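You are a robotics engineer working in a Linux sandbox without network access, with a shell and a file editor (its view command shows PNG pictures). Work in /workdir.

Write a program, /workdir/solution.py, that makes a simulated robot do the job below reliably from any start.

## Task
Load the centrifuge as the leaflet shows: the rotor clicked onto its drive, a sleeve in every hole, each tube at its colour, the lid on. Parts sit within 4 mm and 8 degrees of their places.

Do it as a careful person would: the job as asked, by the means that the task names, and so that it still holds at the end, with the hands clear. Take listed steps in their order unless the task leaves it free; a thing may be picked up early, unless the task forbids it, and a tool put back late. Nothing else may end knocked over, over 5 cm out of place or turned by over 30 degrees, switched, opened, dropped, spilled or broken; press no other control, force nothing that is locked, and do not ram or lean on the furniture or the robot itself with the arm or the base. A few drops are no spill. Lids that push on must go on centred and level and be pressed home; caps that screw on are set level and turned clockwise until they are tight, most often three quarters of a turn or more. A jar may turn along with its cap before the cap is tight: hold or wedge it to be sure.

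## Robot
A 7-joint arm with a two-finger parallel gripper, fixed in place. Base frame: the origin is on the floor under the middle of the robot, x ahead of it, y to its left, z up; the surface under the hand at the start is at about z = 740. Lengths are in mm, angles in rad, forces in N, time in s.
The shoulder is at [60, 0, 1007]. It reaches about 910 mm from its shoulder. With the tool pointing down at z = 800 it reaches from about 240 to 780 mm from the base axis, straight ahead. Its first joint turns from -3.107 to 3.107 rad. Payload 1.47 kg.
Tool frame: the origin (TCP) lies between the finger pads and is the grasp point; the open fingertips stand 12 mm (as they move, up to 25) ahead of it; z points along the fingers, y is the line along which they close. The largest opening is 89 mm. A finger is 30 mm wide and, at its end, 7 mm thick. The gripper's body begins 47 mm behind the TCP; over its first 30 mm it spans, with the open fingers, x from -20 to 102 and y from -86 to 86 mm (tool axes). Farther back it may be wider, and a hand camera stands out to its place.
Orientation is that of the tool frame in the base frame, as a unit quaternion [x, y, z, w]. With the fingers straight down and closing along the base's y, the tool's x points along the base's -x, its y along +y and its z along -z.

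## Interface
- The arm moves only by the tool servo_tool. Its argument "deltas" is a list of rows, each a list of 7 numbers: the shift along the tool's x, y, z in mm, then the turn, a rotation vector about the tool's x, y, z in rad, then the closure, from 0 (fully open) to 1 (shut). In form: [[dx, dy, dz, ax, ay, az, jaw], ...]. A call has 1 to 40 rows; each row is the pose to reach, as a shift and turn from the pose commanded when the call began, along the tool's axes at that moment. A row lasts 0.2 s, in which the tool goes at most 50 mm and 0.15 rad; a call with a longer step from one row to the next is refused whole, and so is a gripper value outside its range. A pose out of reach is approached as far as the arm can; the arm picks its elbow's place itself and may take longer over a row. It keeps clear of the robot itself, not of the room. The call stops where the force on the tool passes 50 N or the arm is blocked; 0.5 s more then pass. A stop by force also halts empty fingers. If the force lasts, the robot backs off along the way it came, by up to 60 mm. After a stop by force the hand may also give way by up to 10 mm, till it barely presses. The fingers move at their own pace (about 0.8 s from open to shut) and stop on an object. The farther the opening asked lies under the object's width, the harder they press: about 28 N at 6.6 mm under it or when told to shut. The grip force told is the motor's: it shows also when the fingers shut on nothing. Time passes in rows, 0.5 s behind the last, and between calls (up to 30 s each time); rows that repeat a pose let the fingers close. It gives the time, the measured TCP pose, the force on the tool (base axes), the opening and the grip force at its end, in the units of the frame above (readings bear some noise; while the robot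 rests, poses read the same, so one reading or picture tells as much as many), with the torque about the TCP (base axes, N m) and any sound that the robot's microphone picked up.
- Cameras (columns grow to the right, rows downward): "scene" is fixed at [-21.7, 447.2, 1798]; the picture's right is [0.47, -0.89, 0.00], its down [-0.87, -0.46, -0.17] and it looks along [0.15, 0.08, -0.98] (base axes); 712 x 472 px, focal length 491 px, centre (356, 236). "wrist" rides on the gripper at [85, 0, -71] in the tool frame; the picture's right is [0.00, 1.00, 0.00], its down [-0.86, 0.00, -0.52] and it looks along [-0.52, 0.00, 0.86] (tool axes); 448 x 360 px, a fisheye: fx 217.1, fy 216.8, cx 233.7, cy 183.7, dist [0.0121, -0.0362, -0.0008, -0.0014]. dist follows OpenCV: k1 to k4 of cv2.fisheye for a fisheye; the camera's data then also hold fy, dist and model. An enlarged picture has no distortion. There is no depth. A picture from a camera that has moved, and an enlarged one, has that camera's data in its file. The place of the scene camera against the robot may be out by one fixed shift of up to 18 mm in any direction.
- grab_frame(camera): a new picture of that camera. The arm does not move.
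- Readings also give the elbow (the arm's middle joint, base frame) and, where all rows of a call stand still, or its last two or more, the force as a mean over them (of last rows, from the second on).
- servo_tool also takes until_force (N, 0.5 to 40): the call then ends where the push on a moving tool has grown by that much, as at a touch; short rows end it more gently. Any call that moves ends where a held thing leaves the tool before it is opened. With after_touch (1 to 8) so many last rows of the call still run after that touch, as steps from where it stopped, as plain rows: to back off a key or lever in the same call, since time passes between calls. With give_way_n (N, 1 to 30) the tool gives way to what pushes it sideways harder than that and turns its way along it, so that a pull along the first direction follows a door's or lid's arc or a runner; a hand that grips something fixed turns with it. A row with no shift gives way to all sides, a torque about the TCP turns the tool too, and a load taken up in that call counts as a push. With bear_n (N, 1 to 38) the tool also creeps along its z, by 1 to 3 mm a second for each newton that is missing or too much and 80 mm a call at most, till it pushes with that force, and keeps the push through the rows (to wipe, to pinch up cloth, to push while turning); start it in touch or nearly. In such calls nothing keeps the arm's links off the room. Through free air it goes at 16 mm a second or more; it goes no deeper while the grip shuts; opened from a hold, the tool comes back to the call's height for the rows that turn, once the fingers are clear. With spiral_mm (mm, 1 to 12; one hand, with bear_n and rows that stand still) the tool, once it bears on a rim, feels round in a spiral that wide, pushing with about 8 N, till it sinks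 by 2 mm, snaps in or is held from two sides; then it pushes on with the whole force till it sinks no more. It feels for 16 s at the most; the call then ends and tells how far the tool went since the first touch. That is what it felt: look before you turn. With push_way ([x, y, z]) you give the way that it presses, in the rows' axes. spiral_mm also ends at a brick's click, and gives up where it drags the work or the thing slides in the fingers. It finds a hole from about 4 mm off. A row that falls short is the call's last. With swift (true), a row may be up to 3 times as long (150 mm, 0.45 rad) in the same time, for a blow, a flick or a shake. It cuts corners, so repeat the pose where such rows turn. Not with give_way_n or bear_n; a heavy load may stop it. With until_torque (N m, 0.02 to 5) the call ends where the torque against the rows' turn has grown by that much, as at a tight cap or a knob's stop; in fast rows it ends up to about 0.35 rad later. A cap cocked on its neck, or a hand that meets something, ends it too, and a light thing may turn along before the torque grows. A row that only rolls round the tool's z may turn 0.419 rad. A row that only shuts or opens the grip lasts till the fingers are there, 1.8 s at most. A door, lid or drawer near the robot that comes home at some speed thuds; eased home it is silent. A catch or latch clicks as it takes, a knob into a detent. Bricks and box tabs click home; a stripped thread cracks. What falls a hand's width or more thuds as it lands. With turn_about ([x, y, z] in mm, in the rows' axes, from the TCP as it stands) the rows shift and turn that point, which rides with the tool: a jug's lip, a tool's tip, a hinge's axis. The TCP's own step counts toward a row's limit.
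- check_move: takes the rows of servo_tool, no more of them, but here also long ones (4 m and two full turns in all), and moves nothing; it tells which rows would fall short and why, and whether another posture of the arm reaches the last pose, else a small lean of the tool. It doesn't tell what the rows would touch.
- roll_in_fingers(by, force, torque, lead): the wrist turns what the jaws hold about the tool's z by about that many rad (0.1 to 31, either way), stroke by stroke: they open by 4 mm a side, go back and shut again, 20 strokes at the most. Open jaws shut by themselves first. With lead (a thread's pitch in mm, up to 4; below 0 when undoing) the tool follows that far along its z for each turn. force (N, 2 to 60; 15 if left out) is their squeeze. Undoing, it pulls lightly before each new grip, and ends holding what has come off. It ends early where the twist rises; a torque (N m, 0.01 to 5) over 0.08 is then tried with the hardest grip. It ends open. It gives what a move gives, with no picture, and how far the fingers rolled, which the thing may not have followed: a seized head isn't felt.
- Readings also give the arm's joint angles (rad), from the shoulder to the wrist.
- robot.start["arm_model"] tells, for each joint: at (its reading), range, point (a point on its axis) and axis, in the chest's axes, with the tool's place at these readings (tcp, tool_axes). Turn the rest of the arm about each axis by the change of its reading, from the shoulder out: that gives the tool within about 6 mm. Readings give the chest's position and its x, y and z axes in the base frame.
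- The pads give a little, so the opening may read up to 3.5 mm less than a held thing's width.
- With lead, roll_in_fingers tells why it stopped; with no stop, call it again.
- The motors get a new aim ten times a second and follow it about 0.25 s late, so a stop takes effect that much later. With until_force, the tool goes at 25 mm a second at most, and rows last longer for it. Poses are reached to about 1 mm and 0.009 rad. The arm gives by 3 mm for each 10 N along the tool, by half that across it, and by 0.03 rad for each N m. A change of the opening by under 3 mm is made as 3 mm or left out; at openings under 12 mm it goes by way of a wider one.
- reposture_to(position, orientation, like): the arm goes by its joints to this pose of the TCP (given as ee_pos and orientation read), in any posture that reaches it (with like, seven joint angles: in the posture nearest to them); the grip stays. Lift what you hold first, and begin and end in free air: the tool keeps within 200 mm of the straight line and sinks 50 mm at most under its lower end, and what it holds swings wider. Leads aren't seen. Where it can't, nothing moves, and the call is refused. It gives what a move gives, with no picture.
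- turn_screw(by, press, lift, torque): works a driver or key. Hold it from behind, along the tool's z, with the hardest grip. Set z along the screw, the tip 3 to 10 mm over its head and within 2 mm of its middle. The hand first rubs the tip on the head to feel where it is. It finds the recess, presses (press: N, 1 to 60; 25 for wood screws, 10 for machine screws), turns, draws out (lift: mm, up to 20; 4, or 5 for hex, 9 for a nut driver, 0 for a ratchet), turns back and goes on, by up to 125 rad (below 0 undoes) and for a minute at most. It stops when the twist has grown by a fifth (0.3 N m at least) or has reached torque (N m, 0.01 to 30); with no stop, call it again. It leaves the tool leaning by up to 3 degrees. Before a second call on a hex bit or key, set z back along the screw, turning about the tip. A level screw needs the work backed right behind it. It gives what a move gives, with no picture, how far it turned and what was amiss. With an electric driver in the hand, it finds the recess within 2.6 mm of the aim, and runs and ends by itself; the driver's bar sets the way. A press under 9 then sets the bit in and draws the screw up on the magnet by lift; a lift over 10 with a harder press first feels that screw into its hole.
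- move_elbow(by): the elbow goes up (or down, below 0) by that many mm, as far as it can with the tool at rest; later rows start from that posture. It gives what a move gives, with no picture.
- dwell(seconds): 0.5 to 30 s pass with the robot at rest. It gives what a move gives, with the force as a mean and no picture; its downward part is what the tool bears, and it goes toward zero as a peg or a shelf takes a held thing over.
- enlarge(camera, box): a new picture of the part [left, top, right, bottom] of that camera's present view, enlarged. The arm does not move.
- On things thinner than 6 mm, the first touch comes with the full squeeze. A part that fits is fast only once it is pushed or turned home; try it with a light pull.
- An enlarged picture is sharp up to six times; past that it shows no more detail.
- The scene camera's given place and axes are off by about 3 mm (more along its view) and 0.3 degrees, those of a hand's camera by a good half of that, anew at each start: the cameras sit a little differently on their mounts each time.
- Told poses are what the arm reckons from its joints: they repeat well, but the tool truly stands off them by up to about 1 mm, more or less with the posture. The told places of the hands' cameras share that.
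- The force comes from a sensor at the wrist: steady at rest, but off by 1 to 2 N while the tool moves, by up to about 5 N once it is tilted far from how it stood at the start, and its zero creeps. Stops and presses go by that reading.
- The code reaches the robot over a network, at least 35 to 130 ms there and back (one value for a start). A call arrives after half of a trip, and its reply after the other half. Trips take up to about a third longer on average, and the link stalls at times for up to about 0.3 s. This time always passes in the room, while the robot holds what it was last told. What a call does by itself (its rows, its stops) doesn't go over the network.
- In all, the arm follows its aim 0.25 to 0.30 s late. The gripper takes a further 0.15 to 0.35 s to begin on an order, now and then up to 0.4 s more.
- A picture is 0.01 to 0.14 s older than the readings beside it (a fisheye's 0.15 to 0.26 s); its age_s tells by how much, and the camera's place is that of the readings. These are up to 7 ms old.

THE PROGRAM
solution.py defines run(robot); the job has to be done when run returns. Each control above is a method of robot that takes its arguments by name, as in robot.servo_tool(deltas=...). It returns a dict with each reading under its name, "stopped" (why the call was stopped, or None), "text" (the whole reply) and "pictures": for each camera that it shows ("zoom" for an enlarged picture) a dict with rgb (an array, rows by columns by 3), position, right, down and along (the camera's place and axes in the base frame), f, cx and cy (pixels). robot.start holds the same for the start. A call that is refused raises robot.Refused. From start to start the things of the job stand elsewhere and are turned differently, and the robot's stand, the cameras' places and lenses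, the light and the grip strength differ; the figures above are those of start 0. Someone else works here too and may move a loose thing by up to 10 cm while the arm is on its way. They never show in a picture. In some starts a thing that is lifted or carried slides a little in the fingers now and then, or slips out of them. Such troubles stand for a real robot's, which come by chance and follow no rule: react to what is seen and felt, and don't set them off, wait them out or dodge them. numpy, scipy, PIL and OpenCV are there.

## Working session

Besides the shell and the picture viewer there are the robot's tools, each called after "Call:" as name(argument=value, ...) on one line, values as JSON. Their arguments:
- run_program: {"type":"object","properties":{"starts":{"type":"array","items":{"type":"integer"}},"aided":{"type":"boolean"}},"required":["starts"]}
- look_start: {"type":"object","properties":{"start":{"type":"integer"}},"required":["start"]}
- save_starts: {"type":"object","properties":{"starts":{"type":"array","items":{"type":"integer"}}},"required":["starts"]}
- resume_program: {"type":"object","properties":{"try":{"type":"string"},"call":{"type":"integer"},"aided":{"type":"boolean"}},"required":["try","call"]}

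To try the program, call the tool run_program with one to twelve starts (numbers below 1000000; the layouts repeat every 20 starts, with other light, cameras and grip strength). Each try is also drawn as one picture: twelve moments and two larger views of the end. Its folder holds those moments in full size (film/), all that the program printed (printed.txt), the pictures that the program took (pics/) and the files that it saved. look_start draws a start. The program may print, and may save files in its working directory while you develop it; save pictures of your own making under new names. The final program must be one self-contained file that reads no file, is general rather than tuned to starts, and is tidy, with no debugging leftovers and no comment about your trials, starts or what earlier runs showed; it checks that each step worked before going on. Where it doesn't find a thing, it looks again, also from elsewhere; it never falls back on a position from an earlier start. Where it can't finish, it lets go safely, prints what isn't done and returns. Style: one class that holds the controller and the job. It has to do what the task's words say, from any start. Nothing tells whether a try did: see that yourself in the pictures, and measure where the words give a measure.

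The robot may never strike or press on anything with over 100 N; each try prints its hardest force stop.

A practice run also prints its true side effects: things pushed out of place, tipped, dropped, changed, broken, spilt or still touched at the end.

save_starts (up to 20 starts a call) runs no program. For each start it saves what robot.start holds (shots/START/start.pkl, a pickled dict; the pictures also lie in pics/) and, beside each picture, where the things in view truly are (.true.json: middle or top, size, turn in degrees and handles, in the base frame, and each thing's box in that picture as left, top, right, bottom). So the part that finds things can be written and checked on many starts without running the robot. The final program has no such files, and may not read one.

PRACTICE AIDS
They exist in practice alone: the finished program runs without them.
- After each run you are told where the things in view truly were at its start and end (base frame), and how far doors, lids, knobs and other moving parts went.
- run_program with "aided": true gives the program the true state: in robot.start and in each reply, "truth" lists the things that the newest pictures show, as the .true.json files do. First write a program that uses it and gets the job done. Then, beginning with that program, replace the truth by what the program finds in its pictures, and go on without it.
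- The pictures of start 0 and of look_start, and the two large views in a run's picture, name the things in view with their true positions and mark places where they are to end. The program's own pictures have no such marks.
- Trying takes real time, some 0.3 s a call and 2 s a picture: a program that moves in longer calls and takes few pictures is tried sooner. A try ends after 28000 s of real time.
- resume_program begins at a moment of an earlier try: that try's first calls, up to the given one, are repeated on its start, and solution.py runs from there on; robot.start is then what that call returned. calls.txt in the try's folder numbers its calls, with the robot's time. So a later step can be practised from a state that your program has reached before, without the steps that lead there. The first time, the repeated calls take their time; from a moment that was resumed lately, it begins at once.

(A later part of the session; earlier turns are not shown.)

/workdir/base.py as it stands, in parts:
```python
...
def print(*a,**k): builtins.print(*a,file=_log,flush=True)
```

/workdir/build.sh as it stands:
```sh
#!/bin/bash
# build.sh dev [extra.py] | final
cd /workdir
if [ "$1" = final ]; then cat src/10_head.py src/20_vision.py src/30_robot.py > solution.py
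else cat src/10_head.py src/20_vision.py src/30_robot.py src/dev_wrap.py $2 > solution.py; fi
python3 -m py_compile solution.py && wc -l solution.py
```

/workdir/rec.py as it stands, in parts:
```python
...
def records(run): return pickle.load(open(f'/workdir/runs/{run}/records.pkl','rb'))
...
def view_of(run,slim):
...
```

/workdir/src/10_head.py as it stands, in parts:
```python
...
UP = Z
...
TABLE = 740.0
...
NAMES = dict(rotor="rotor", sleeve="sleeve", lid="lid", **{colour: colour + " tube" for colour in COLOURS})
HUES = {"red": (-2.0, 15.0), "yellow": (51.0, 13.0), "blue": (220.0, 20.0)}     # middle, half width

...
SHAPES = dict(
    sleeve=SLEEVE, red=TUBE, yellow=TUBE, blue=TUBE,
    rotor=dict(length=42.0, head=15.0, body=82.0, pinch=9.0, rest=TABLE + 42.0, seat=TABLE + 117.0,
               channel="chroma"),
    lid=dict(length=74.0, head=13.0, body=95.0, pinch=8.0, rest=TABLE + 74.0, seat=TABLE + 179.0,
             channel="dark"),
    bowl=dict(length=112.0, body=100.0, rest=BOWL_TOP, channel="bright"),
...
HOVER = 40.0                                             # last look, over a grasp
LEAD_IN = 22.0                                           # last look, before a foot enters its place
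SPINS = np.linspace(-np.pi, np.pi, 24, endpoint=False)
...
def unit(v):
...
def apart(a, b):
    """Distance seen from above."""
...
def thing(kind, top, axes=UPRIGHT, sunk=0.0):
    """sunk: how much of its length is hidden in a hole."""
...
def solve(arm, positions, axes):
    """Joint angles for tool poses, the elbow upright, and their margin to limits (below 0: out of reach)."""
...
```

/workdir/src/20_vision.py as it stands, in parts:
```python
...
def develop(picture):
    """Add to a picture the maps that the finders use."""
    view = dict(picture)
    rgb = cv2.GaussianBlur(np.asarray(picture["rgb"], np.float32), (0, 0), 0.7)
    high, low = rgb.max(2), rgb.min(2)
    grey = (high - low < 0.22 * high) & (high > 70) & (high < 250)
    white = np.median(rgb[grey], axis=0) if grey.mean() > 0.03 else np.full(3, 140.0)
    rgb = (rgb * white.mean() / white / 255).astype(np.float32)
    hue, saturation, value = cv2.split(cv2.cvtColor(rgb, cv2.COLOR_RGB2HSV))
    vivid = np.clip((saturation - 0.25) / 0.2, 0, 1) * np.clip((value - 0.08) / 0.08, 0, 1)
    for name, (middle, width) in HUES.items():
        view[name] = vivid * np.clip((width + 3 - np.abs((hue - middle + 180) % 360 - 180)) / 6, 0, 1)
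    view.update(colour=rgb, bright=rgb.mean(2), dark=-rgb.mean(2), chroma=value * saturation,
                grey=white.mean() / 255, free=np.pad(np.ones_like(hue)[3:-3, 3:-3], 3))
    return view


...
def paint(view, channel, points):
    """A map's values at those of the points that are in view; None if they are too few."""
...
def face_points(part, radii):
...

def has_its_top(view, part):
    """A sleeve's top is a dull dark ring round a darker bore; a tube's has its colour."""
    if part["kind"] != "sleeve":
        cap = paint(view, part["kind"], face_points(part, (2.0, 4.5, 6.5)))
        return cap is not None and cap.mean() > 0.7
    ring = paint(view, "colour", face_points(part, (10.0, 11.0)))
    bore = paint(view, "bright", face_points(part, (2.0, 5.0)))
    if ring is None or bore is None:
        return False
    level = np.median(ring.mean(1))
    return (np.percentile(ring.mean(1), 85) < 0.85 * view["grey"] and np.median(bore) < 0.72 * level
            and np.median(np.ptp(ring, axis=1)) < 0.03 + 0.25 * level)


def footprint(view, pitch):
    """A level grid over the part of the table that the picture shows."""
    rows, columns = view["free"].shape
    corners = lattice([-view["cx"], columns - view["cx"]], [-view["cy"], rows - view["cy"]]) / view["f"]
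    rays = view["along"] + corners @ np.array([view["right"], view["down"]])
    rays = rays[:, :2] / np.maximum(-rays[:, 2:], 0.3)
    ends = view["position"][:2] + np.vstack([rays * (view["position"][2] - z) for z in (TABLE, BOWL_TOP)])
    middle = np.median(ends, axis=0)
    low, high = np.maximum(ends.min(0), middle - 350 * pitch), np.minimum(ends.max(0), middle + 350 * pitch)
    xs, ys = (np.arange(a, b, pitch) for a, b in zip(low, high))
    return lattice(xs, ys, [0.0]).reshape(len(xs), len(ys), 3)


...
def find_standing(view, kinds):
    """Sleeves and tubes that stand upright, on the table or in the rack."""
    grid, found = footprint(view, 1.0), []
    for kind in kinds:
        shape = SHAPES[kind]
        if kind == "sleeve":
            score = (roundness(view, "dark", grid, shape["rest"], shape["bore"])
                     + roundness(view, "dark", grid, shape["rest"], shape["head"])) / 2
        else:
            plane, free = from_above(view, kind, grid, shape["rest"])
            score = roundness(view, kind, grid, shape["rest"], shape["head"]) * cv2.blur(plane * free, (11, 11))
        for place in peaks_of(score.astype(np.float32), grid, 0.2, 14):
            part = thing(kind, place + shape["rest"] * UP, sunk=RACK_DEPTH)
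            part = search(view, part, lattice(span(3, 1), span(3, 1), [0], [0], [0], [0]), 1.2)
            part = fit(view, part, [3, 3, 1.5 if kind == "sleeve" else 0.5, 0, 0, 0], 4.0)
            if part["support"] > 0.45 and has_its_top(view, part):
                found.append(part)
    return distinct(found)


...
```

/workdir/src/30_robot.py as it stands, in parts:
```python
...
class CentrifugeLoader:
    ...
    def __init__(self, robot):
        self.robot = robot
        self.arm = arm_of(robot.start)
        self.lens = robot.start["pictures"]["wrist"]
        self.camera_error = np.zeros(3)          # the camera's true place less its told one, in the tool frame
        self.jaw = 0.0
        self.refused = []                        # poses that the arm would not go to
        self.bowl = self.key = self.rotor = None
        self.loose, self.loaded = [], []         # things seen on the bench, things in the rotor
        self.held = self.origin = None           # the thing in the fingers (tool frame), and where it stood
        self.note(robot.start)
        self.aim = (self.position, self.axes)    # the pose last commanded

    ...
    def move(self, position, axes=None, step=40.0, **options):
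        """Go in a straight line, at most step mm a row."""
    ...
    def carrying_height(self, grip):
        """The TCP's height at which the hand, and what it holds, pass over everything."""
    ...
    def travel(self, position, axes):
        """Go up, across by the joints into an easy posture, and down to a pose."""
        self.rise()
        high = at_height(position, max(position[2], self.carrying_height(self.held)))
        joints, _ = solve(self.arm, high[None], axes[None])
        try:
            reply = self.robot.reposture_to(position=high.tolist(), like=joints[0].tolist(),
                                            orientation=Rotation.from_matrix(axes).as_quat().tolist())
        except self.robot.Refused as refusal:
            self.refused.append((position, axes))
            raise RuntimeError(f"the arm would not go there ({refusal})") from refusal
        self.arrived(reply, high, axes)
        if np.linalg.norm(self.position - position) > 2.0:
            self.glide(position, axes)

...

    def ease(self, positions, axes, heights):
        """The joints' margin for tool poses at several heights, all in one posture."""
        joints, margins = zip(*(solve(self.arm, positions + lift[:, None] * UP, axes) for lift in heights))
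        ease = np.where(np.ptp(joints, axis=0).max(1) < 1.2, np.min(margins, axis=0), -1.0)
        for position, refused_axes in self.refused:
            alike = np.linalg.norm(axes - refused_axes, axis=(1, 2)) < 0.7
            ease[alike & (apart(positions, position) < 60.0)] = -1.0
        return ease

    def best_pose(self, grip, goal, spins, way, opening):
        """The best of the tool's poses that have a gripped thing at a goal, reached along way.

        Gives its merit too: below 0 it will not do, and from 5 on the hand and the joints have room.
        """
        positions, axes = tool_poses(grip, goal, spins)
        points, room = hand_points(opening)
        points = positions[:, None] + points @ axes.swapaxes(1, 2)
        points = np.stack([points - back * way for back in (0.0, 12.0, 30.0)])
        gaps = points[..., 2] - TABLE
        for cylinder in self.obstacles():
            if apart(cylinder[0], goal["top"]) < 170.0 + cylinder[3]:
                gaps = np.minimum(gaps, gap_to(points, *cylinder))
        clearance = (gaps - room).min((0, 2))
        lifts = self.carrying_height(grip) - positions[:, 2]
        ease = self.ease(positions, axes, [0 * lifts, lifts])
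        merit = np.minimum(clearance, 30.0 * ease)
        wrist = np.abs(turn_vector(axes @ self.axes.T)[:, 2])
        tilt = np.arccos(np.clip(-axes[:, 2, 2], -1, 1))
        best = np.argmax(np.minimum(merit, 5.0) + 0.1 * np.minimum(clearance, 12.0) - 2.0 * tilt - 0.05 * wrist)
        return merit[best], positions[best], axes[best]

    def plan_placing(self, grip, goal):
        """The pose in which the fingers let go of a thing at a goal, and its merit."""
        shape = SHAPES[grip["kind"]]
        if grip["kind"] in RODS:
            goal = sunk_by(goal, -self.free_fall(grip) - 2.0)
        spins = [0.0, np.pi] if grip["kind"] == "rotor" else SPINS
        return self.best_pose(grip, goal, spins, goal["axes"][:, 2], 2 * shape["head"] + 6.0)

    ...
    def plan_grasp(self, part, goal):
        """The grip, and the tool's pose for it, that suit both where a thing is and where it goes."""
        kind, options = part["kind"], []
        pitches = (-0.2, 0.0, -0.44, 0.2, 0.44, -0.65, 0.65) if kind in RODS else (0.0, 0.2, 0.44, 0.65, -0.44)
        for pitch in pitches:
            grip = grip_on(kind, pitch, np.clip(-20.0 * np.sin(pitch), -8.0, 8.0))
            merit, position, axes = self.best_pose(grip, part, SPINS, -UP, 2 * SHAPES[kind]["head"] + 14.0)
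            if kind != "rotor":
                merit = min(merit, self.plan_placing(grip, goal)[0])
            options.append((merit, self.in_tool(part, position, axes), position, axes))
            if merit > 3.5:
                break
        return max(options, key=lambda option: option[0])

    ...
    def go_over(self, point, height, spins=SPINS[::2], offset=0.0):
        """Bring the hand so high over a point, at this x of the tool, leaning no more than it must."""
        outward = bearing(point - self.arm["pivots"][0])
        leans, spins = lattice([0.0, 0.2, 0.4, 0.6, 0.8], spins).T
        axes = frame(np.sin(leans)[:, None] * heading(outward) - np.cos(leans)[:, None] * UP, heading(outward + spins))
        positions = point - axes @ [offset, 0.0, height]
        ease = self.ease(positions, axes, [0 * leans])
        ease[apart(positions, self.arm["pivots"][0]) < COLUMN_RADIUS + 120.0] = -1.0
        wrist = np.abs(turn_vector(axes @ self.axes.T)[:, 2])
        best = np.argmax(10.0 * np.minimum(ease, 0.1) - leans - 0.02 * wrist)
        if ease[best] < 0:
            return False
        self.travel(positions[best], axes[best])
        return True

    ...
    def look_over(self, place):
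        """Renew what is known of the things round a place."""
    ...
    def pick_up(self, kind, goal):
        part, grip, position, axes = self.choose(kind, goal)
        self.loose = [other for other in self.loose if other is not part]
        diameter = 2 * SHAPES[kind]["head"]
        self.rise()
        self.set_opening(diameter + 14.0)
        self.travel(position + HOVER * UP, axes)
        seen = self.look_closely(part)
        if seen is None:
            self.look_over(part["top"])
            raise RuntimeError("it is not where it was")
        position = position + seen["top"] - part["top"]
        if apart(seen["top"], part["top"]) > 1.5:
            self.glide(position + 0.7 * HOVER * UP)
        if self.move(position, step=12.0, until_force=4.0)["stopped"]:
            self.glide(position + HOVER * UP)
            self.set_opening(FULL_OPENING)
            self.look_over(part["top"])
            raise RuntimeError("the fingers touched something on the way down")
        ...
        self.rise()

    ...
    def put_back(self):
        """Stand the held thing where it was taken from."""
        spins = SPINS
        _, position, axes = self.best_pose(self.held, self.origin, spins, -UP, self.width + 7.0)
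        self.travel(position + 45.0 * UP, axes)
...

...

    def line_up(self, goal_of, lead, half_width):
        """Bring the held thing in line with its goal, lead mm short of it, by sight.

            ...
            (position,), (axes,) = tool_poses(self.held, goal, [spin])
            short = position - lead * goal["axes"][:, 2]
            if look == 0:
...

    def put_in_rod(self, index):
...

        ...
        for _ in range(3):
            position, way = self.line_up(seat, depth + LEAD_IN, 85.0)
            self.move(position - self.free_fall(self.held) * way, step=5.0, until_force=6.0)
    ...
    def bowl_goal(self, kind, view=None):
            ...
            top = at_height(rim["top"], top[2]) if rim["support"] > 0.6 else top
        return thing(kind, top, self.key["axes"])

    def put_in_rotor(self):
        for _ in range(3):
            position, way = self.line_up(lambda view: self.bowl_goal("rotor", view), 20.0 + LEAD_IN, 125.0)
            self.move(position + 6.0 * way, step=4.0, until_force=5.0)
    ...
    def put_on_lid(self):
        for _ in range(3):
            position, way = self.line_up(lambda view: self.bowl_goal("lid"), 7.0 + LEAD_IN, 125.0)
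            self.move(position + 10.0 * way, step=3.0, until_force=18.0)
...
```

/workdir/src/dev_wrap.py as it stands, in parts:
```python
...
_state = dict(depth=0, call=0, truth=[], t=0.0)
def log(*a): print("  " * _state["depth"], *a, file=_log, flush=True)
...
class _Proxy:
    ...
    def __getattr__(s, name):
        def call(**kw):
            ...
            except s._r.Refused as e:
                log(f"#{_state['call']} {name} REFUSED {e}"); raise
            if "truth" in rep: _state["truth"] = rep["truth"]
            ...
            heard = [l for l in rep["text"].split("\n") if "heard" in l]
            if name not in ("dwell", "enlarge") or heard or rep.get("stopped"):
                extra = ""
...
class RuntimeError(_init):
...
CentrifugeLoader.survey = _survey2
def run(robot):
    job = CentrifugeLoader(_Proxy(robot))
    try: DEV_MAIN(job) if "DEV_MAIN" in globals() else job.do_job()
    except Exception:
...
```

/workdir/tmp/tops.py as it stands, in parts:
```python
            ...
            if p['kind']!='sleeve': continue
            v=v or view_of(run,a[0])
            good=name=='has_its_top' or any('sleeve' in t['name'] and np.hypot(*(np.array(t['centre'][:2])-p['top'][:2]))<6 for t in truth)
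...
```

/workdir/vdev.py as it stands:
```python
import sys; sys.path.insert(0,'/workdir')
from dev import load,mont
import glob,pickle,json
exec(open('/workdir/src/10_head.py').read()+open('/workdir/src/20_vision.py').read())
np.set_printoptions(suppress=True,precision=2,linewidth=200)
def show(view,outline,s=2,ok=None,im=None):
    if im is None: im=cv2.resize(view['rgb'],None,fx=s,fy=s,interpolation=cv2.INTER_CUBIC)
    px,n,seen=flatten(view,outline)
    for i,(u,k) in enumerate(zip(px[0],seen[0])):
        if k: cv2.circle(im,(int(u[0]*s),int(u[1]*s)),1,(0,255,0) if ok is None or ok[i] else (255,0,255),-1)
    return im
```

Call:
resume_program(try="runs/011_start0", call=101, aided=true)

```text
start 0: the program crashed; ended at 148 s after 0 calls; force stops 0; side effects: ce sleeve is still touched; picture: runs/012_start0/film.png
truly, at the start (base frame, mm): tube sleeve middle [83.0, 431.0, 771.0], turned 155.0 degrees; red sample tube middle [394.0, 480.0, 785.0], turned -52.0 degrees; tube sleeve middle [211.0, 362.0, 771.0], turned 30.0 degrees; yellow sample tube middle [328.0, 487.0, 785.0], turned -52.0 degrees; tube sleeve middle [189.0, 314.0, 771.0], turned -136.0 degrees; blue sample tube middle [384.0, 414.0, 785.0], turned -52.0 degrees; tube sleeve middle [290.0, 458.0, 775.0], turned -52.0 degrees; red sample tube middle [356.0, 451.0, 785.0], turned -52.0 degrees; tube sleeve middle [318.0, 421.0, 775.0], turned -52.0 degrees; yellow sample tube middle [422.0, 444.0, 785.0], turned -52.0 degrees; tube sleeve middle [346.0, 385.0, 775.0], turned -52.0 degrees; blue sample tube middle [366.0, 516.0, 785.0], turned -52.0 degrees; centrifuge lid middle [112.0, 808.0, 777.0], turned -48.0 degrees; centrifuge rotor middle [-45.0,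 658.0, 761.0], turned -132.0 degrees; centrifuge tube rack middle [337.0, 436.0, 755.0], turned -52.0 degrees; tin lid middle [495.0, 226.0, 757.0], turned -45.0 degrees
truly, at the end (base frame, mm): tube sleeve middle [83.0, 431.0, 771.0], turned 155.0 degrees; red sample tube middle [394.0, 480.0, 785.0], turned -52.0 degrees; tube sleeve middle [211.0, 362.0, 771.0], turned 30.0 degrees; yellow sample tube middle [327.0, 487.0, 785.0], turned -52.0 degrees; tube sleeve middle [188.0, 314.0, 929.0], turned -151.0 degrees; blue sample tube middle [384.0, 414.0, 785.0], turned -52.0 degrees; tube sleeve middle [290.0, 457.0, 775.0], turned -52.0 degrees; red sample tube middle [356.0, 450.0, 785.0], turned -52.0 degrees; tube sleeve middle [232.0, 539.0, 830.0], turned -57.0 degrees; yellow sample tube middle [422.0, 443.0, 785.0], turned -52.0 degrees; tube sleeve middle [346.0, 385.0, 775.0], turned -52.0 degrees; blue sample tube middle [365.0, 516.0, 785.0], turned -52.0 degrees; centrifuge lid middle [112.0, 808.0, 777.0], turned -48.0 degrees; centrifuge rotor middle [191.0, 580.0, 836.0], turned -45.0 degrees; centrifuge tube rack middle [337.0, 436.0, 755.0], turned -52.0 degrees; bench centrifuge middle [191.0, 580.0, 796.0], turned -45.0 degrees
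Traceback (most recent call last):
  File "solution.py", line 1176, in run
    job = CentrifugeLoader(_Proxy(robot))
  File "solution.py", line 605, in __init__
    self.lens = robot.start["pictures"]["wrist"]
                ~~~~~~~~~~~~~~~~~~~~~~~^^^^^^^^^
KeyError: 'wrist'
```

```bash
cd /workdir; cat $(ls -d runs/* | tail -1)/log.txt | cut -c1-700
```

```text
(no output)
```

```bash
cd /workdir; python3 - <<'E'
s=open('src/dev_wrap.py').read()
s=s.replace('''log(f"#{_state['call']} {name} REFUSED {e}"); raise''','''_state["call"] -= 1; log(f"{name} REFUSED {e}", {k: np.round(np.array(v) * (1 if k == "position" else 100)) for k, v in kw.items() if k != "deltas"}); raise''')
s=s.replace('''def run(robot):
    job =''','''def run(robot):
    if "wrist" not in robot.start["pictures"]: robot.start["pictures"]["wrist"] = robot.grab_frame(camera="wrist")["pictures"]["wrist"]
    job =''')
open('src/dev_wrap.py','w').write(s)
E
./build.sh dev tmp/exp.py; sed -i 's/    if run<.010.: continue/    if run<"010" or not os.path.exists(f"runs\/{run}\/records.pkl"): continue/; s/            v=v or view_of(run,a\[0\])/            try: v=v or view_of(run,a[0])\n            except KeyError: continue/' tmp/tops.py; python3 tmp/tops.py
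```

```text
1198 solution.py
138
[[1.06 0.02 0.06 0.02 0.31 0.12 0.53]
 [1.11 0.03 0.06 0.02 0.32 0.13 0.57]
 [1.15 0.04 0.07 0.03 0.37 0.17 0.68]
 [1.21 0.07 0.15 0.05 0.53 0.26 0.77]
 [1.45 0.18 0.27 0.08 0.67 0.34 0.89]
 [2.27 0.24 0.4  0.13 1.02 0.4  0.95]
 [2.34 0.28 0.42 0.17 1.03 0.46 0.98]]
[[ 2.31  0.62  0.67  0.05  0.76  0.38  0.53]
 [ 2.74  0.86  0.91  0.02  0.83  0.35  0.57]
 [ 1.55  0.39  0.57  0.05  0.37  0.16  0.57]
 [ 2.01  0.76  0.8   0.01  0.76  0.33  0.53]
 [ 2.02  0.33  0.39  0.25  0.7   0.31  0.52]
 [ 1.59  0.84  1.14  0.15  0.83  0.37  0.46]
 [ 2.74  0.8   0.86  0.06  0.81  0.33  0.5 ]
 [ 1.81  1.04  1.06  0.05  0.77  0.33  0.45]
 [ 2.21  0.81  0.85  0.02  0.73  0.35  0.62]
 [ 2.51  0.79  0.86  0.02  0.83  0.37  0.48]
 [ 1.42  0.31  0.36  0.02  0.82  0.38  0.54]
 [ 2.75  0.28  0.46  0.03  0.69  0.33  0.47]
 [ 1.98  0.65  0.7   0.03  0.68  0.31  0.67]
 [ 1.19  0.11  0.22  0.04  0.43  0.2   0.66]
 [ 3.47  0.16  0.3   0.03  0.51  0.23  0.65]
 [ 1.37  0.7   0.89  0.02  0.65  0.29  0.45]
 [12.42  0.38  0.76  0.03  0.68  0.24  0.57]
 [ 2.61  0.14  0.22  0.06  0.41  0.14  0.46]
 [ 1.78  0.43  0.52  0.06  0.39  0.17  0.54]
 [ 1.94  0.32  0.37  0.24  0.71  0.32  0.54]
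 [ 1.87  0.25  0.4   0.22  0.8   0.36  0.46]
 [ 1.94  0.26  0.32  0.25  0.8   0.33  0.48]
 [ 1.9   0.28  0.34  0.24  0.78  0.35  0.52]
 [ 1.93  0.3   0.38  0.24  0.83  0.35  0.54]
 [ 1.96  0.3   0.39  0.24  0.81  0.32  0.48]
 [ 1.97  0.28  0.36  0.23  0.83  0.34  0.52]
 [ 1.91  0.27  0.35  0.24  0.81  0.33  0.56]
 [ 2.22  1.07  1.24  0.04  0.84  0.34  0.46]
 [ 1.74  0.61  0.66  0.03  0.79  0.44  0.53]
 [ 2.65  0.87  0.9   0.05  0.81  0.45  0.52]
 [ 1.28  0.28  0.3   0.05  0.81  0.45  0.53]
 [ 3.52  0.31  0.6   0.06  0.41  0.15  0.5 ]
 [ 2.91  0.9   1.17  0.23  0.83  0.24  0.48]
 [ 3.78  0.3   0.42  0.07  0.44  0.14  0.46]
 [ 4.33  0.34  0.59  0.06  0.41  0.16  0.54]
 [ 2.96  0.91  1.29  0.25  0.82  0.26  0.5 ]
 [ 4.03  0.36  0.77  0.07  0.41  0.15  0.46]
 [ 3.72  0.3   0.7   0.06  0.41  0.16  0.46]]
```

Call:
resume_program(try="runs/011_start0", call=101)

```text
start 0: the program ran to its end; ended at 148 s after 2 calls; force stops 0; side effects: ce sleeve is still touched; picture: runs/013_start0/film.png
truly, at the start (base frame, mm): tube sleeve middle [83.0, 431.0, 771.0], turned 155.0 degrees; red sample tube middle [394.0, 480.0, 785.0], turned -52.0 degrees; tube sleeve middle [211.0, 362.0, 771.0], turned 30.0 degrees; yellow sample tube middle [328.0, 487.0, 785.0], turned -52.0 degrees; tube sleeve middle [189.0, 314.0, 771.0], turned -136.0 degrees; blue sample tube middle [384.0, 414.0, 785.0], turned -52.0 degrees; tube sleeve middle [290.0, 458.0, 775.0], turned -52.0 degrees; red sample tube middle [356.0, 451.0, 785.0], turned -52.0 degrees; tube sleeve middle [318.0, 421.0, 775.0], turned -52.0 degrees; yellow sample tube middle [422.0, 444.0, 785.0], turned -52.0 degrees; tube sleeve middle [346.0, 385.0, 775.0], turned -52.0 degrees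; blue sample tube middle [366.0, 516.0, 785.0], turned -52.0 degrees; centrifuge lid middle [112.0, 808.0, 777.0], turned -48.0 degrees; centrifuge rotor middle [-45.0, 658.0, 761.0], turned -132.0 degrees; centrifuge tube rack middle [337.0, 436.0, 755.0], turned -52.0 degrees; tin lid middle [495.0, 226.0, 757.0], turned -45.0 degrees
truly, at the end (base frame, mm): tube sleeve middle [83.0, 431.0, 771.0], turned 155.0 degrees; red sample tube middle [394.0, 480.0, 785.0], turned -52.0 degrees; tube sleeve middle [211.0, 362.0, 771.0], turned 30.0 degrees; yellow sample tube middle [327.0, 487.0, 785.0], turned -52.0 degrees; tube sleeve middle [188.0, 314.0, 929.0], turned -136.0 degrees; blue sample tube middle [384.0, 414.0, 785.0], turned -52.0 degrees; tube sleeve middle [290.0, 457.0, 775.0], turned -52.0 degrees; red sample tube middle [356.0, 450.0, 785.0], turned -52.0 degrees; tube sleeve middle [232.0, 539.0, 830.0], turned -57.0 degrees; yellow sample tube middle [422.0, 443.0, 785.0], turned -52.0 degrees; tube sleeve middle [346.0, 385.0, 775.0], turned -52.0 degrees; blue sample tube middle [365.0, 516.0, 785.0], turned -52.0 degrees; centrifuge lid middle [112.0, 808.0, 777.0], turned -48.0 degrees; centrifuge rotor middle [191.0, 580.0, 836.0], turned -45.0 degrees; centrifuge tube rack middle [337.0, 436.0, 755.0], turned -52.0 degrees; bench centrifuge middle [191.0, 580.0, 796.0], turned -45.0 degrees
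y: DEV_MAIN(job) if "DEV_MAIN" in globals() else job.do_job()
         ~~~~~~~~^^^^^
  File "solution.py", line 1192, in DEV_MAIN
    log(r.check_move(deltas=[np.r_[shift,tw,1.0].tolist()])['text'][:600])
        ~~~~~~~~~~~~^^^^^^^^^^^^^^^^^^^^^^^^^^^^^^^^^^^^^^^
  File "solution.py", line 1132, in call
    log(f"#{_state['call']} {name[:5]} t={rep['t']} p={rep['ee_pos']} F={rep['ft_force']} w={rep['grip_width']}", {k: v for k, v in kw.items() if k in ("until_force", "bear_n")} or "", (rep["stopped"] or "")[:70], *heard, extra)
                                          ~~~^^^^^
KeyError: 't'
```

```bash
cd /workdir; cat $(ls -d runs/* | tail -1)/log.txt | cut -c1-700
```

```text
 [1.189, -0.447, -0.002, 2.461, -0.002, 1.127, 1.976] [187.4, 314.7, 970.5]
 [[134. 102.   0.  47.   2. 209. 258.]] [-1.]
 Traceback (most recent call last):
  File "solution.py", line 1178, in run
    try: DEV_MAIN(job) if "DEV_MAIN" in globals() else job.do_job()
         ~~~~~~~~^^^^^
  File "solution.py", line 1192, in DEV_MAIN
    log(r.check_move(deltas=[np.r_[shift,tw,1.0].tolist()])['text'][:600])
        ~~~~~~~~~~~~^^^^^^^^^^^^^^^^^^^^^^^^^^^^^^^^^^^^^^^
  File "solution.py", line 1132, in call
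    log(f"#{_state['call']} {name[:5]} t={rep['t']} p={rep['ee_pos']} F={rep['ft_force']} w={rep['grip_width']}", {k: v for k, v in kw.items() if k in ("until_force", "bear_n")} or "", (rep["stopped"] or "")[:70], *heard, extra)
                                          ~~~^^^^^
KeyError: 't'

 END t 0 calls 1
```

```bash
cd /workdir; cat > tmp/caps.py <<'E'
exec(open('/workdir/rec.py').read().split("if __name__")[0])
D={}
for run in sorted(os.listdir('runs')):
    if run<"010" or not os.path.exists(f"runs/{run}/records.pkl"): continue
    for name,a,k,out,truth in records(run):
        if name=='find_standing': parts=out
        elif name=='has_its_top': parts=[a[1]]
        else: continue
        v=None
        for p in parts:
            if p['kind']=='sleeve': continue
            try: v=v or view_of(run,a[0])
            except KeyError: continue
            c=paint(v,'colour',face_points(p,(2,4.5,6.5)))
            if c is None: continue
            h,s,val=cv2.cvtColor(np.median(c,0)[None,None].astype(np.float32),cv2.COLOR_RGB2HSV)[0,0]
            D.setdefault(p['kind'],[]).append([(h+90)%360-90,s,val,p['support']])
for k,v in D.items(): print(k,len(v)); print(np.percentile(v,[0,5,50,95,100],axis=0))
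E
python3 tmp/caps.py; grep -E "measure_seat|^      -> " runs/011_start1[347]/log.txt | grep -A1 measure_seat | grep -- "->" | awk '{printf "%s ",$NF}'; echo; grep -A40 "put_on_lid" runs/011_start13/log.txt | cut -c1-200; grep -B12 "put_on_lid" runs/011_start13/log.txt | cut -c1-200
```

```text
blue 89
[[220.05   0.37   0.31   0.46]
 [220.93   0.37   0.4    0.5 ]
 [223.77   0.62   0.72   0.88]
 [227.89   0.7    0.87   1.  ]
 [228.44   0.74   0.94   1.  ]]
yellow 84
[[39.55  0.41  0.4   0.45]
 [44.3   0.55  0.46  0.47]
 [46.43  0.67  0.81  0.68]
 [49.17  0.78  0.94  0.98]
 [51.21  0.8   1.    1.  ]]
red 78
[[-9.09  0.36  0.33  0.46]
 [-0.94  0.5   0.52  0.5 ]
 [ 1.3   0.62  0.72  0.81]
 [ 2.18  0.74  0.87  0.98]
 [ 4.31  0.8   0.92  1.  ]]
-0.61 -0.39 -0.22 -0.53 -0.41 -0.33 1.73 1.46 1.24 1.11 -0.00 0.80 -0.54 -0.35 -0.39 -0.69 -0.27 -0.25 -0.65 -0.18 -0.40 -0.14 -0.27 1.74 1.43 1.28 1.24 1.31 
   put_on_lid()
     plan_placing(<lid [-0.1 -0.  10.1] ax[  0   0 100]>, <lid [446.7  73.7 919. ] ax[   0    0 -100]>) -> (20.45, [446.6  73.8 929.1], z[   0    0 -100]x135) [0.0s]
     #329 repos t=465.2 p=[446.3, 73.9, 1003.8] F=[-0.9, 1.0, -1.8] w=26.0    q[  24  -28   -4  222   -2  120 -215] dq0.05
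     #330 servo t=466.2 p=[446.7, 73.6, 958.1] F=[-1.1, 0.6, -1.7] w=26.0   
     measure_held(pic332)
       fit(pic332, <lid [446.6  73.5 948.2] ax[   0    0 -100]>) -> <lid [446.5  73.2 948.3] ax[   0    0 -100] s=0.71> [0.0s]
       fit(pic332, <lid [446.6  73.5 948.2] ax[   0    0 -100]>) -> <lid [446.5  73.2 948.3] ax[   0    0 -100] s=0.71> [0.0s]
      -> True
     #333 servo t=468.4 p=[447.4, 74.3, 957.9] F=[-0.9, 0.7, -1.7] w=26.0   
     #334 servo t=472.1 p=[447.6, 74.3, 928.3] F=[-1.5, 0.8, -0.4] w=26.0 {'until_force': 18.0} stopped in row 14: the force on the tool changed by as much as was ask 
     #335 servo t=473.8 p=[447.6, 74.3, 928.3] F=[-0.9, 0.8, -0.5] w=33.2   
     #336 servo t=475.2 p=[446.5, 74.1, 973.3] F=[-0.7, 0.8, -0.4] w=33.2   
 #337 servo t=476.1 p=[446.9, 74.7, 998.7] F=[-1.0, 0.9, -0.4] w=33.2   
 END t 476.1 calls 337
     plan_grasp(<lid [578.3 289.8 814.9] ax[   0    0 -100] s=0.96>, <lid [446.7  73.7 919. ] ax[   0    0 -100]>) -> (7.00, <lid [-0.   0.   9.5] ax[  0   0 100]>, [578.3 289.8 824.4], z[   0    0 -1
     #319 servo t=448.9 p=[435.6, 69.1, 939.3] F=[-0.3, -0.3, -1.2] w=24.5   
     #320 servo t=450.8 p=[435.6, 69.1, 939.3] F=[-0.6, 0.0, -1.1] w=39.6   
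     #321 repos t=453.0 p=[578.2, 289.0, 940.8] F=[-0.8, 1.0, -0.6] w=39.6    q[  48   44    4  153   -2  117 -184] dq0.04
     #322 servo t=454.8 p=[578.0, 289.7, 865.2] F=[-0.7, 0.6, -0.7] w=39.6   
     look_closely(<lid [578.3 289.8 814.9] ax[   0    0 -100] s=0.96>)
       fit(pic324, <lid [576.3 290.8 814.9] ax[   0    0 -100] s=0.96>) -> <lid [577.  290.1 813.2] ax[   0    0 -100] s=0.69> [0.0s]
      -> <lid [577.  290.1 813.2] ax[   0    0 -100] s=0.69>
     #325 servo t=458.5 p=[576.8, 290.2, 823.2] F=[-0.9, 0.7, -0.2] w=39.6 {'until_force': 4.0}  
     #326 servo t=460.3 p=[576.9, 290.3, 823.3] F=[-0.8, 0.8, -0.4] w=26.0   
     #327 servo t=461.8 p=[576.9, 290.4, 857.6] F=[-0.9, 0.9, -2.0] w=26.0   
     #328 servo t=463.2 p=[576.6, 290.2, 1003.5] F=[-1.1, 0.9, -2.3] w=26.0   
   put_on_lid()
```

```bash
cd /workdir; cat > ed.py <<'E'
class F:
    def __init__(s,p): s.p='/workdir/'+p; s.s=open(s.p).read()
    def sub(s,a,b):
        assert s.s.count(a)==1,(s.s.count(a),a); s.s=s.s.replace(a,b); s.save(); return s
    def cut(s,a,b,new):
        i=s.s.index(a); j=s.s.index(b,i) if b else len(s.s); s.s=s.s[:i]+new+s.s[j:]; s.save(); return s
    def save(s): open(s.p,'w').write(s.s)
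H,V,R,D=F('src/10_head.py'),F('src/20_vision.py'),F('src/30_robot.py'),F('src/dev_wrap.py')
E
python3 - <<'E'
from ed import *
H.sub('"red": (-2.0, 15.0), "yellow": (51.0, 13.0), "blue": (220.0, 20.0)','"red": (-1.0, 14.0), "yellow": (50.0, 13.0), "blue": (223.0, 18.0)')
V.sub('np.clip((saturation - 0.25) / 0.2, 0, 1)','np.clip((saturation - 0.17) / 0.17, 0, 1)')
V.cut('def has_its_top','def footprint','''def has_its_top(view, part):
    """A sleeve's top is an even grey ring round a much darker bore; a tube's has its colour."""
    if part["kind"] != "sleeve":
        cap = paint(view, part["kind"], face_points(part, (2.0, 4.5, 6.5)))
        return cap is not None and cap.mean() > 0.6
    ring = paint(view, "colour", face_points(part, (10.0, 11.0)))
    bore = paint(view, "bright", face_points(part, (2.0, 5.0)))
    if ring is None or bore is None:
        return False
    low, middle, high = np.percentile(ring.mean(1), [15, 50, 85])
    return np.percentile(bore, 85) < 0.55 * low and high < 2.6 * low and np.median(np.ptp(ring, axis=1)) < 0.21 * middle


''')
V.sub('''if part["support"] > 0.45 and has_its_top''','''if part["support"] > 0.56 and has_its_top''')
V.sub('''
                grey=white.mean() / 255, free=''','''
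                free=''')
R.cut('    def ease(','    def best_pose','''    def ease(self, stages, axes):
        """The joints' margin for tool poses, each through these stages of positions in one posture."""
        joints, margins = zip(*(solve(self.arm, positions, axes) for positions in stages))
        ease = np.where(np.ptp(joints, axis=0).max(1) < 1.2, np.min(margins, axis=0), -1.0)
        for position, shunned_axes in self.shunned:
            alike = np.linalg.norm(axes - shunned_axes, axis=(1, 2)) < 0.7
            ease[alike & (apart(stages[-1], position) < 30.0)] = -1.0
        return ease

''')
R.sub('def best_pose(self, grip, goal, spins, way, opening):','def best_pose(self, grip, goal, spins, approach, opening):')
R.sub('at a goal, reached along way.','at a goal, which they reach by this last shift.')
R.sub('points - back * way for back','points - back * unit(approach) for back')
R.sub('''        lifts = self.carrying_height(grip) - positions[:, 2]
        ease = self.ease(positions, axes, [0 * lifts, lifts])
''','''        before = positions - approach
        ease = self.ease([positions, before, before * [1, 1, 0] + self.carrying_height(grip) * UP], axes)
''')
R.sub('self.best_pose(grip, goal, spins, goal["axes"][:, 2], 2','self.best_pose(grip, goal, spins, (goal["sunk"] + LEAD_IN) * goal["axes"][:, 2], 2')
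R.sub('self.best_pose(grip, part, SPINS, -UP, 2','self.best_pose(grip, part, SPINS, -HOVER * UP, 2')
R.sub('''        spins = SPINS
        _, position, axes = self.best_pose(self.held, self.origin, spins, -UP,''','''        _, position, axes = self.best_pose(self.held, self.origin, SPINS, -HOVER * UP,''')
R.sub('self.ease(positions, axes, [0 * leans])','self.ease([positions], axes)')
R.sub('self.refused = []                        # poses that the arm would not go to','self.shunned = []                        # poses that the arm would not go to, or that did not serve')
R.sub('self.refused.append((position, axes))','self.shunned.append((position, axes))')
R.sub('''            self.look_over(part["top"])
            raise RuntimeError("it is not where it was")''','''            self.shunned.append((position, axes))
            self.look_over(part["top"])
            raise RuntimeError("it is not where it was")''')
R.sub('''        if self.move(position, step=12.0, until_force=4.0)["stopped"]:
''','''        self.move(position, step=12.0, until_force=5.0)
        if self.position[2] > position[2] + 3.0:
            self.shunned.append((position, axes))
''')
R.sub('''        return thing(kind, top, self.key["axes"])''','''        return thing(kind, top, self.key["axes"], SHAPES[kind]["entry"])''')
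H.sub('''seat=TABLE + 117.0,
               channel''','''seat=TABLE + 117.0,
               entry=20.0, channel''')
H.sub('''seat=TABLE + 179.0,
             channel''','''seat=TABLE + 179.0,
             entry=7.0, channel''')
R.sub('def line_up(self, goal_of, lead, half_width):','def line_up(self, goal_of, half_width):')
R.sub('in line with its goal, lead mm short of it, by sight.','in line with its goal, just short of entering, by sight.')
R.sub('short = position - lead * goal["axes"][:, 2]','short = position - (goal["sunk"] + LEAD_IN) * goal["axes"][:, 2]')
R.sub('self.line_up(seat, depth + LEAD_IN, 85.0)','self.line_up(seat, 85.0)')
R.sub('view), 20.0 + LEAD_IN, 125.0)','view), 125.0)')
R.sub('"lid"), 7.0 + LEAD_IN, 125.0)','"lid"), 125.0)')
D.sub('''            if name not in ("dwell", "enlarge") or''','''            if name not in ("dwell", "enlarge", "check_move", "grab_frame") or''')
E
./build.sh dev; cat > sumlog.sh <<'E'
#!/bin/bash
# sumlog.sh NNN : troubles of a run
cd /workdir; for d in runs/$1_*; do echo "== $d $(grep -m1 LOOSE $d/log.txt | cut -c1-60) $(grep END $d/log.txt)"; grep -nE "TROUBLE|REFUSED|Error|thud" $d/log.txt | sed 's/  */ /g' | cut -c1-170 | head -${2:-12}; done
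E
chmod +x sumlog.sh
```

```text
1184 solution.py
```

Call:
run_program(starts=[0,1,2,3,7,12], aided=true)

```text
start 0: the program ran to its end; ended at 494 s after 348 calls; force stops 0; side effects: none; picture: runs/014_start0/film.png
truly, at the start (base frame, mm): tube sleeve middle [83.0, 431.0, 771.0], turned 155.0 degrees; red sample tube middle [394.0, 480.0, 785.0], turned -52.0 degrees; tube sleeve middle [211.0, 362.0, 771.0], turned 30.0 degrees; yellow sample tube middle [328.0, 487.0, 785.0], turned -52.0 degrees; tube sleeve middle [189.0, 314.0, 771.0], turned -136.0 degrees; blue sample tube middle [384.0, 414.0, 785.0], turned -52.0 degrees; tube sleeve middle [290.0, 458.0, 775.0], turned -52.0 degrees; red sample tube middle [356.0, 451.0, 785.0], turned -52.0 degrees; tube sleeve middle [318.0, 421.0, 775.0], turned -52.0 degrees; yellow sample tube middle [422.0, 444.0, 785.0], turned -52.0 degrees; tube sleeve middle [346.0, 385.0, 775.0], turned -52.0 degrees; blue sample tube middle [366.0, 516.0, 785.0], turned -52.0 degrees; centrifuge lid middle [112.0, 808.0, 777.0], turned -48.0 degrees; centrifuge rotor middle [-45.0, 658.0, 761.0], turned -132.0 degrees; centrifuge tube rack middle [337.0, 436.0, 755.0], turned -52.0 degrees; tin lid middle [495.0, 226.0, 757.0], turned -45.0 degrees
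truly, at the end (base frame, mm): centrifuge lid middle [191.0, 581.0, 882.0], turned -48.0 degrees; bench centrifuge middle [191.0, 580.0, 796.0], turned -45.0 degrees; centrifuge tube rack middle [336.0, 435.0, 755.0], turned -52.0 degrees; leaflet middle [407.0, 860.0, 873.0], turned -50.0 degrees; black banana plug middle [-147.0, 722.0, 747.0], turned -45.0 degrees; black test lead middle [-61.0, 839.0, 743.0]

start 1: the program ran to its end; ended at 487 s after 336 calls; force stops 0; side effects: none; picture: runs/014_start1/film.png
truly, at the start (base frame, mm): tube sleeve middle [179.0, 389.0, 771.0], turned 16.0 degrees; red sample tube middle [507.0, 450.0, 785.0], turned -45.0 degrees; tube sleeve middle [259.0, 351.0, 771.0], turned -169.0 degrees; yellow sample tube middle [440.0, 449.0, 785.0], turned -45.0 degrees; tube sleeve middle [388.0, 255.0, 771.0], turned -141.0 degrees; blue sample tube middle [505.0, 384.0, 785.0], turned -45.0 degrees; tube sleeve middle [406.0, 415.0, 775.0], turned -45.0 degrees; red sample tube middle [473.0, 416.0, 785.0], turned -45.0 degrees; tube sleeve middle [439.0, 382.0, 775.0], turned -45.0 degrees; yellow sample tube middle [539.0, 417.0, 785.0], turned -45.0 degrees; tube sleeve middle [471.0, 350.0, 775.0], turned -45.0 degrees; blue sample tube middle [474.0, 483.0, 785.0], turned -45.0 degrees; centrifuge lid middle [212.0, 765.0, 777.0], turned -40.0 degrees; centrifuge rotor middle [52.0, 608.0, 761.0], turned -50.0 degrees; black banana plug middle [-41.0, 686.0, 747.0], turned -45.0 degrees; black banana plug middle [-72.0, 717.0, 747.0], turned -45.0 degrees
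truly, at the end (base frame, mm): centrifuge lid middle [297.0, 545.0, 882.0], turned -40.0 degrees; bench centrifuge middle [297.0, 544.0, 796.0], turned -45.0 degrees; centrifuge tube rack middle [456.0, 399.0, 755.0], turned -45.0 degrees; leaflet middle [521.0, 840.0, 873.0], turned -46.0 degrees; black test lead middle [45.0, 803.0, 743.0]; black banana plug middle [-41.0, 686.0, 747.0], turned -45.0 degrees

start 2: the program ran to its end; ended at 479 s after 334 calls; force stops 0; side effects: none; picture: runs/014_start2/film.png
truly, at the start (base frame, mm): tube sleeve middle [287.0, 402.0, 771.0], turned -14.0 degrees; red sample tube middle [554.0, 524.0, 785.0], turned -45.0 degrees; tube sleeve middle [399.0, 362.0, 771.0], turned -161.0 degrees; yellow sample tube middle [488.0, 523.0, 785.0], turned -45.0 degrees; tube sleeve middle [404.0, 276.0, 771.0], turned 34.0 degrees; blue sample tube middle [553.0, 457.0, 785.0], turned -45.0 degrees; tube sleeve middle [454.0, 489.0, 775.0], turned -45.0 degrees; red sample tube middle [520.0, 490.0, 785.0], turned -45.0 degrees; tube sleeve middle [486.0, 456.0, 775.0], turned -45.0 degrees; yellow sample tube middle [587.0, 491.0, 785.0], turned -45.0 degrees; tube sleeve middle [460.0, 328.0, 771.0], turned -149.0 degrees; blue sample tube middle [522.0, 556.0, 785.0], turned -45.0 degrees; centrifuge lid middle [269.0, 799.0, 777.0], turned -45.0 degrees; centrifuge rotor middle [106.0, 660.0, 761.0], turned -146.0 degrees; tin lid middle [636.0, 226.0, 757.0], turned -45.0 degrees; centrifuge tube rack middle [503.0, 473.0, 755.0], turned -45.0 degrees
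truly, at the end (base frame, mm): centrifuge lid middle [333.0, 580.0, 882.0], turned -60.0 degrees; bench centrifuge middle [332.0, 580.0, 796.0], turned -45.0 degrees; centrifuge tube rack middle [502.0, 472.0, 755.0], turned -45.0 degrees; leaflet middle [592.0, 793.0, 873.0], turned -48.0 degrees; black banana plug middle [-5.0, 722.0, 747.0], turned -45.0 degrees; black test lead middle [81.0, 839.0, 743.0]

start 3: the program ran to its end; ended at 594 s after 433 calls; force stops 0; side effects: none; picture: runs/014_start3/film.png
truly, at the start (base frame, mm): tube sleeve middle [273.0, 309.0, 771.0], turned -135.0 degrees; red sample tube middle [498.0, 453.0, 785.0], turned -46.0 degrees; tube sleeve middle [364.0, 280.0, 771.0], turned 82.0 degrees; yellow sample tube middle [431.0, 453.0, 785.0], turned -46.0 degrees; tube sleeve middle [383.0, 204.0, 771.0], turned -33.0 degrees; blue sample tube middle [495.0, 387.0, 785.0], turned -46.0 degrees; tube sleeve middle [396.0, 420.0, 775.0], turned -46.0 degrees; red sample tube middle [463.0, 420.0, 785.0], turned -46.0 degrees; tube sleeve middle [428.0, 387.0, 775.0], turned -46.0 degrees; yellow sample tube middle [529.0, 420.0, 785.0], turned -46.0 degrees; tube sleeve middle [460.0, 354.0, 775.0], turned -46.0 degrees; blue sample tube middle [466.0, 486.0, 785.0], turned -46.0 degrees; centrifuge lid middle [216.0, 767.0, 777.0], turned 130.0 degrees; centrifuge rotor middle [60.0, 613.0, 761.0], turned -49.0 degrees; centrifuge tube rack middle [446.0, 403.0, 755.0], turned -46.0 degrees; tin lid middle [601.0, 191.0, 757.0], turned -45.0 degrees
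truly, at the end (base frame, mm): centrifuge lid middle [297.0, 545.0, 882.0], turned 130.0 degrees; bench centrifuge middle [297.0, 544.0, 796.0], turned -45.0 degrees; centrifuge tube rack middle [446.0, 403.0, 755.0], turned -46.0 degrees; leaflet middle [574.0, 770.0, 873.0], turned -46.0 degrees; black test lead middle [45.0, 803.0, 743.0]; black banana plug middle [-41.0, 686.0, 747.0], turned -45.0 degrees

start 7: the program ran to its end; ended at 473 s after 330 calls; force stops 0; side effects: none; picture: runs/014_start7/film.png
truly, at the start (base frame, mm): tube sleeve middle [233.0, 378.0, 771.0], turned -105.0 degrees; red sample tube middle [556.0, 447.0, 785.0], turned -52.0 degrees; tube sleeve middle [385.0, 317.0, 771.0], turned -16.0 degrees; yellow sample tube middle [489.0, 453.0, 785.0], turned -52.0 degrees; tube sleeve middle [298.0, 297.0, 771.0], turned 37.0 degrees; blue sample tube middle [546.0, 381.0, 785.0], turned -52.0 degrees; tube sleeve middle [452.0, 423.0, 775.0], turned -52.0 degrees; red sample tube middle [518.0, 417.0, 785.0], turned -52.0 degrees; tube sleeve middle [480.0, 387.0, 775.0], turned -52.0 degrees; yellow sample tube middle [584.0, 411.0, 785.0], turned -52.0 degrees; tube sleeve middle [509.0, 351.0, 775.0], turned -52.0 degrees; blue sample tube middle [527.0, 483.0, 785.0], turned -52.0 degrees; centrifuge lid middle [235.0, 726.0, 777.0], turned -50.0 degrees; centrifuge rotor middle [79.0, 578.0, 761.0], turned -42.0 degrees; centrifuge tube rack middle [499.0, 402.0, 755.0], turned -52.0 degrees; bench centrifuge middle [332.0, 509.0, 796.0], turned -45.0 degrees
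truly, at the end (base frame, mm): centrifuge lid middle [333.0, 510.0, 882.0], turned -50.0 degrees; bench centrifuge middle [332.0, 509.0, 796.0], turned -45.0 degrees; centrifuge tube rack middle [498.0, 401.0, 755.0], turned -52.0 degrees; leaflet middle [560.0, 781.0, 873.0], turned -48.0 degrees; black test lead middle [81.0, 768.0, 743.0]; black banana plug middle [-5.0, 651.0, 747.0], turned -45.0 degrees

start 12: the program ran to its end; ended at 539 s after 366 calls; force stops 0; side effects: none; picture: runs/014_start12/film.png
truly, at the start (base frame, mm): tube sleeve middle [453.0, 217.0, 771.0], turned 145.0 degrees; red sample tube middle [690.0, 84.0, 785.0], turned -87.0 degrees; tube sleeve middle [437.0, 119.0, 771.0], turned -42.0 degrees; yellow sample tube middle [640.0, 128.0, 785.0], turned -87.0 degrees; tube sleeve middle [490.0, 57.0, 771.0], turned -11.0 degrees; blue sample tube middle [645.0, 36.0, 785.0], turned -87.0 degrees; tube sleeve middle [592.0, 126.0, 775.0], turned -87.0 degrees; red sample tube middle [642.0, 82.0, 785.0], turned -87.0 degrees; tube sleeve middle [594.0, 80.0, 775.0], turned -87.0 degrees; yellow sample tube middle [693.0, 38.0, 785.0], turned -87.0 degrees; tube sleeve middle [597.0, 34.0, 775.0], turned -87.0 degrees; blue sample tube middle [688.0, 130.0, 785.0], turned -87.0 degrees; centrifuge lid middle [694.0, 490.0, 777.0], turned 91.0 degrees; centrifuge rotor middle [479.0, 486.0, 761.0], turned -95.0 degrees; tin lid middle [560.0, -190.0, 757.0], turned -90.0 degrees; centrifuge tube rack middle [618.0, 81.0, 755.0], turned -87.0 degrees
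truly, at the end (base frame, mm): centrifuge lid middle [596.0, 275.0, 882.0], turned 104.0 degrees; bench centrifuge middle [595.0, 275.0, 796.0], turned -90.0 degrees; centrifuge tube rack middle [618.0, 81.0, 755.0], turned -87.0 degrees; leaflet middle [953.0, 298.0, 873.0], turned -92.0 degrees; black banana plug middle [456.0, 614.0, 747.0], turned -90.0 degrees; black test lead middle [600.0, 636.0, 743.0]
```

```bash
cd /workdir; ./sumlog.sh 014
```

```text
== runs/014_start0  LOOSE 16 camera_error [-1.9 -0.7  3.4] bowl <bowl [189.1 58  END t 494.2 calls 348
186: !!!!!! TROUBLE it is not where it was
264: !!!!!! TROUBLE it is not where it was
510: !!!!!! TROUBLE it is not where it was
== runs/014_start1  LOOSE 14 camera_error [-0.9 -1.   3. ] bowl <bowl [297.  54  END t 486.7 calls 335
406: reposture_to REFUSED it found no way there; nothing moved {'position': array([ 300., 547., 1011.]), 'like': array([100., 56., 0., 118., 40., 156., 258.]), 'orientati
407: !!!!!! TROUBLE the arm would not go there (it found no way there; nothing moved)
== runs/014_start12  LOOSE 16 camera_error [-1.9 -0.9  2.5] bowl <bowl [595.7 27  END t 539.1 calls 366
78: #44 repos t=72.0 p=[479.7, 485.2, 944.7] F=[0.0, 0.1, 0.1] w=0.0 the held thing left the tool; the commanded pose is now the measured o heard: thud q[ 84 63 3 122 -2 
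79: !!!!!! TROUBLE it left the fingers
== runs/014_start2  LOOSE 14 camera_error [-0.8  0.5  0.1] bowl <bowl [331.3 58  END t 478.6 calls 330
360: reposture_to REFUSED it found no way there; nothing moved {'position': array([ 333., 579., 1011.]), 'like': array([ 113., 64., 0., 102., -0., 148., -122.]), 'orienta
361: !!!!!! TROUBLE the arm would not go there (it found no way there; nothing moved)
364: reposture_to REFUSED it found no way there; nothing moved {'position': array([ 333., 578., 1011.]), 'like': array([ 114., 40., 0., 146., -3., 107., -168.]), 'orienta
365: !!!!!! TROUBLE the arm would not go there (it found no way there; nothing moved)
368: reposture_to REFUSED it found no way there; nothing moved {'position': array([ 333., 578., 1011.]), 'like': array([ 111., 26., 0., 174., 9., 72., -226.]), 'orientati
369: !!!!!! TROUBLE the arm would not go there (it found no way there; nothing moved)
507: reposture_to REFUSED it found no way there; nothing moved {'position': array([ 331., 578., 1011.]), 'like': array([113., 63., 0., 104., -0., 148., -18.]), 'orientati
508: !!!!!! TROUBLE the arm would not go there (it found no way there; nothing moved)
== runs/014_start3  LOOSE 15 camera_error [-2.2 -0.6  0.9] bowl <bowl [297.5 54  END t 594.0 calls 433
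287: !!!!!! TROUBLE it would not go into its hole
325: !!!!!! TROUBLE it would not go into its hole
363: !!!!!! TROUBLE it would not go into its hole
433: !!!!!! TROUBLE it would not go into its hole
612: !!!!!! TROUBLE it is not where it was
== runs/014_start7  LOOSE 15 camera_error [ 1.8 -1.6 -3.3] bowl <bowl [331.7 50  END t 472.5 calls 327
108: !!!!!! TROUBLE it is not where it was
388: reposture_to REFUSED it found no way there; nothing moved {'position': array([ 334., 510., 1011.]), 'like': array([ 92., 51., 0., 124., 38., 158., 249.]), 'orientati
389: !!!!!! TROUBLE the arm would not go there (it found no way there; nothing moved)
460: reposture_to REFUSED it found no way there; nothing moved {'position': array([ 332., 512., 1011.]), 'like': array([ 127., 61., 0., 110., -44., 171., -197.]), 'orient
461: !!!!!! TROUBLE the arm would not go there (it found no way there; nothing moved)
464: reposture_to REFUSED it found no way there; nothing moved {'position': array([ 332., 512., 1011.]), 'like': array([ 121., 42., 0., 138., -32., 143., -247.]), 'orient
465: !!!!!! TROUBLE the arm would not go there (it found no way there; nothing moved)
```

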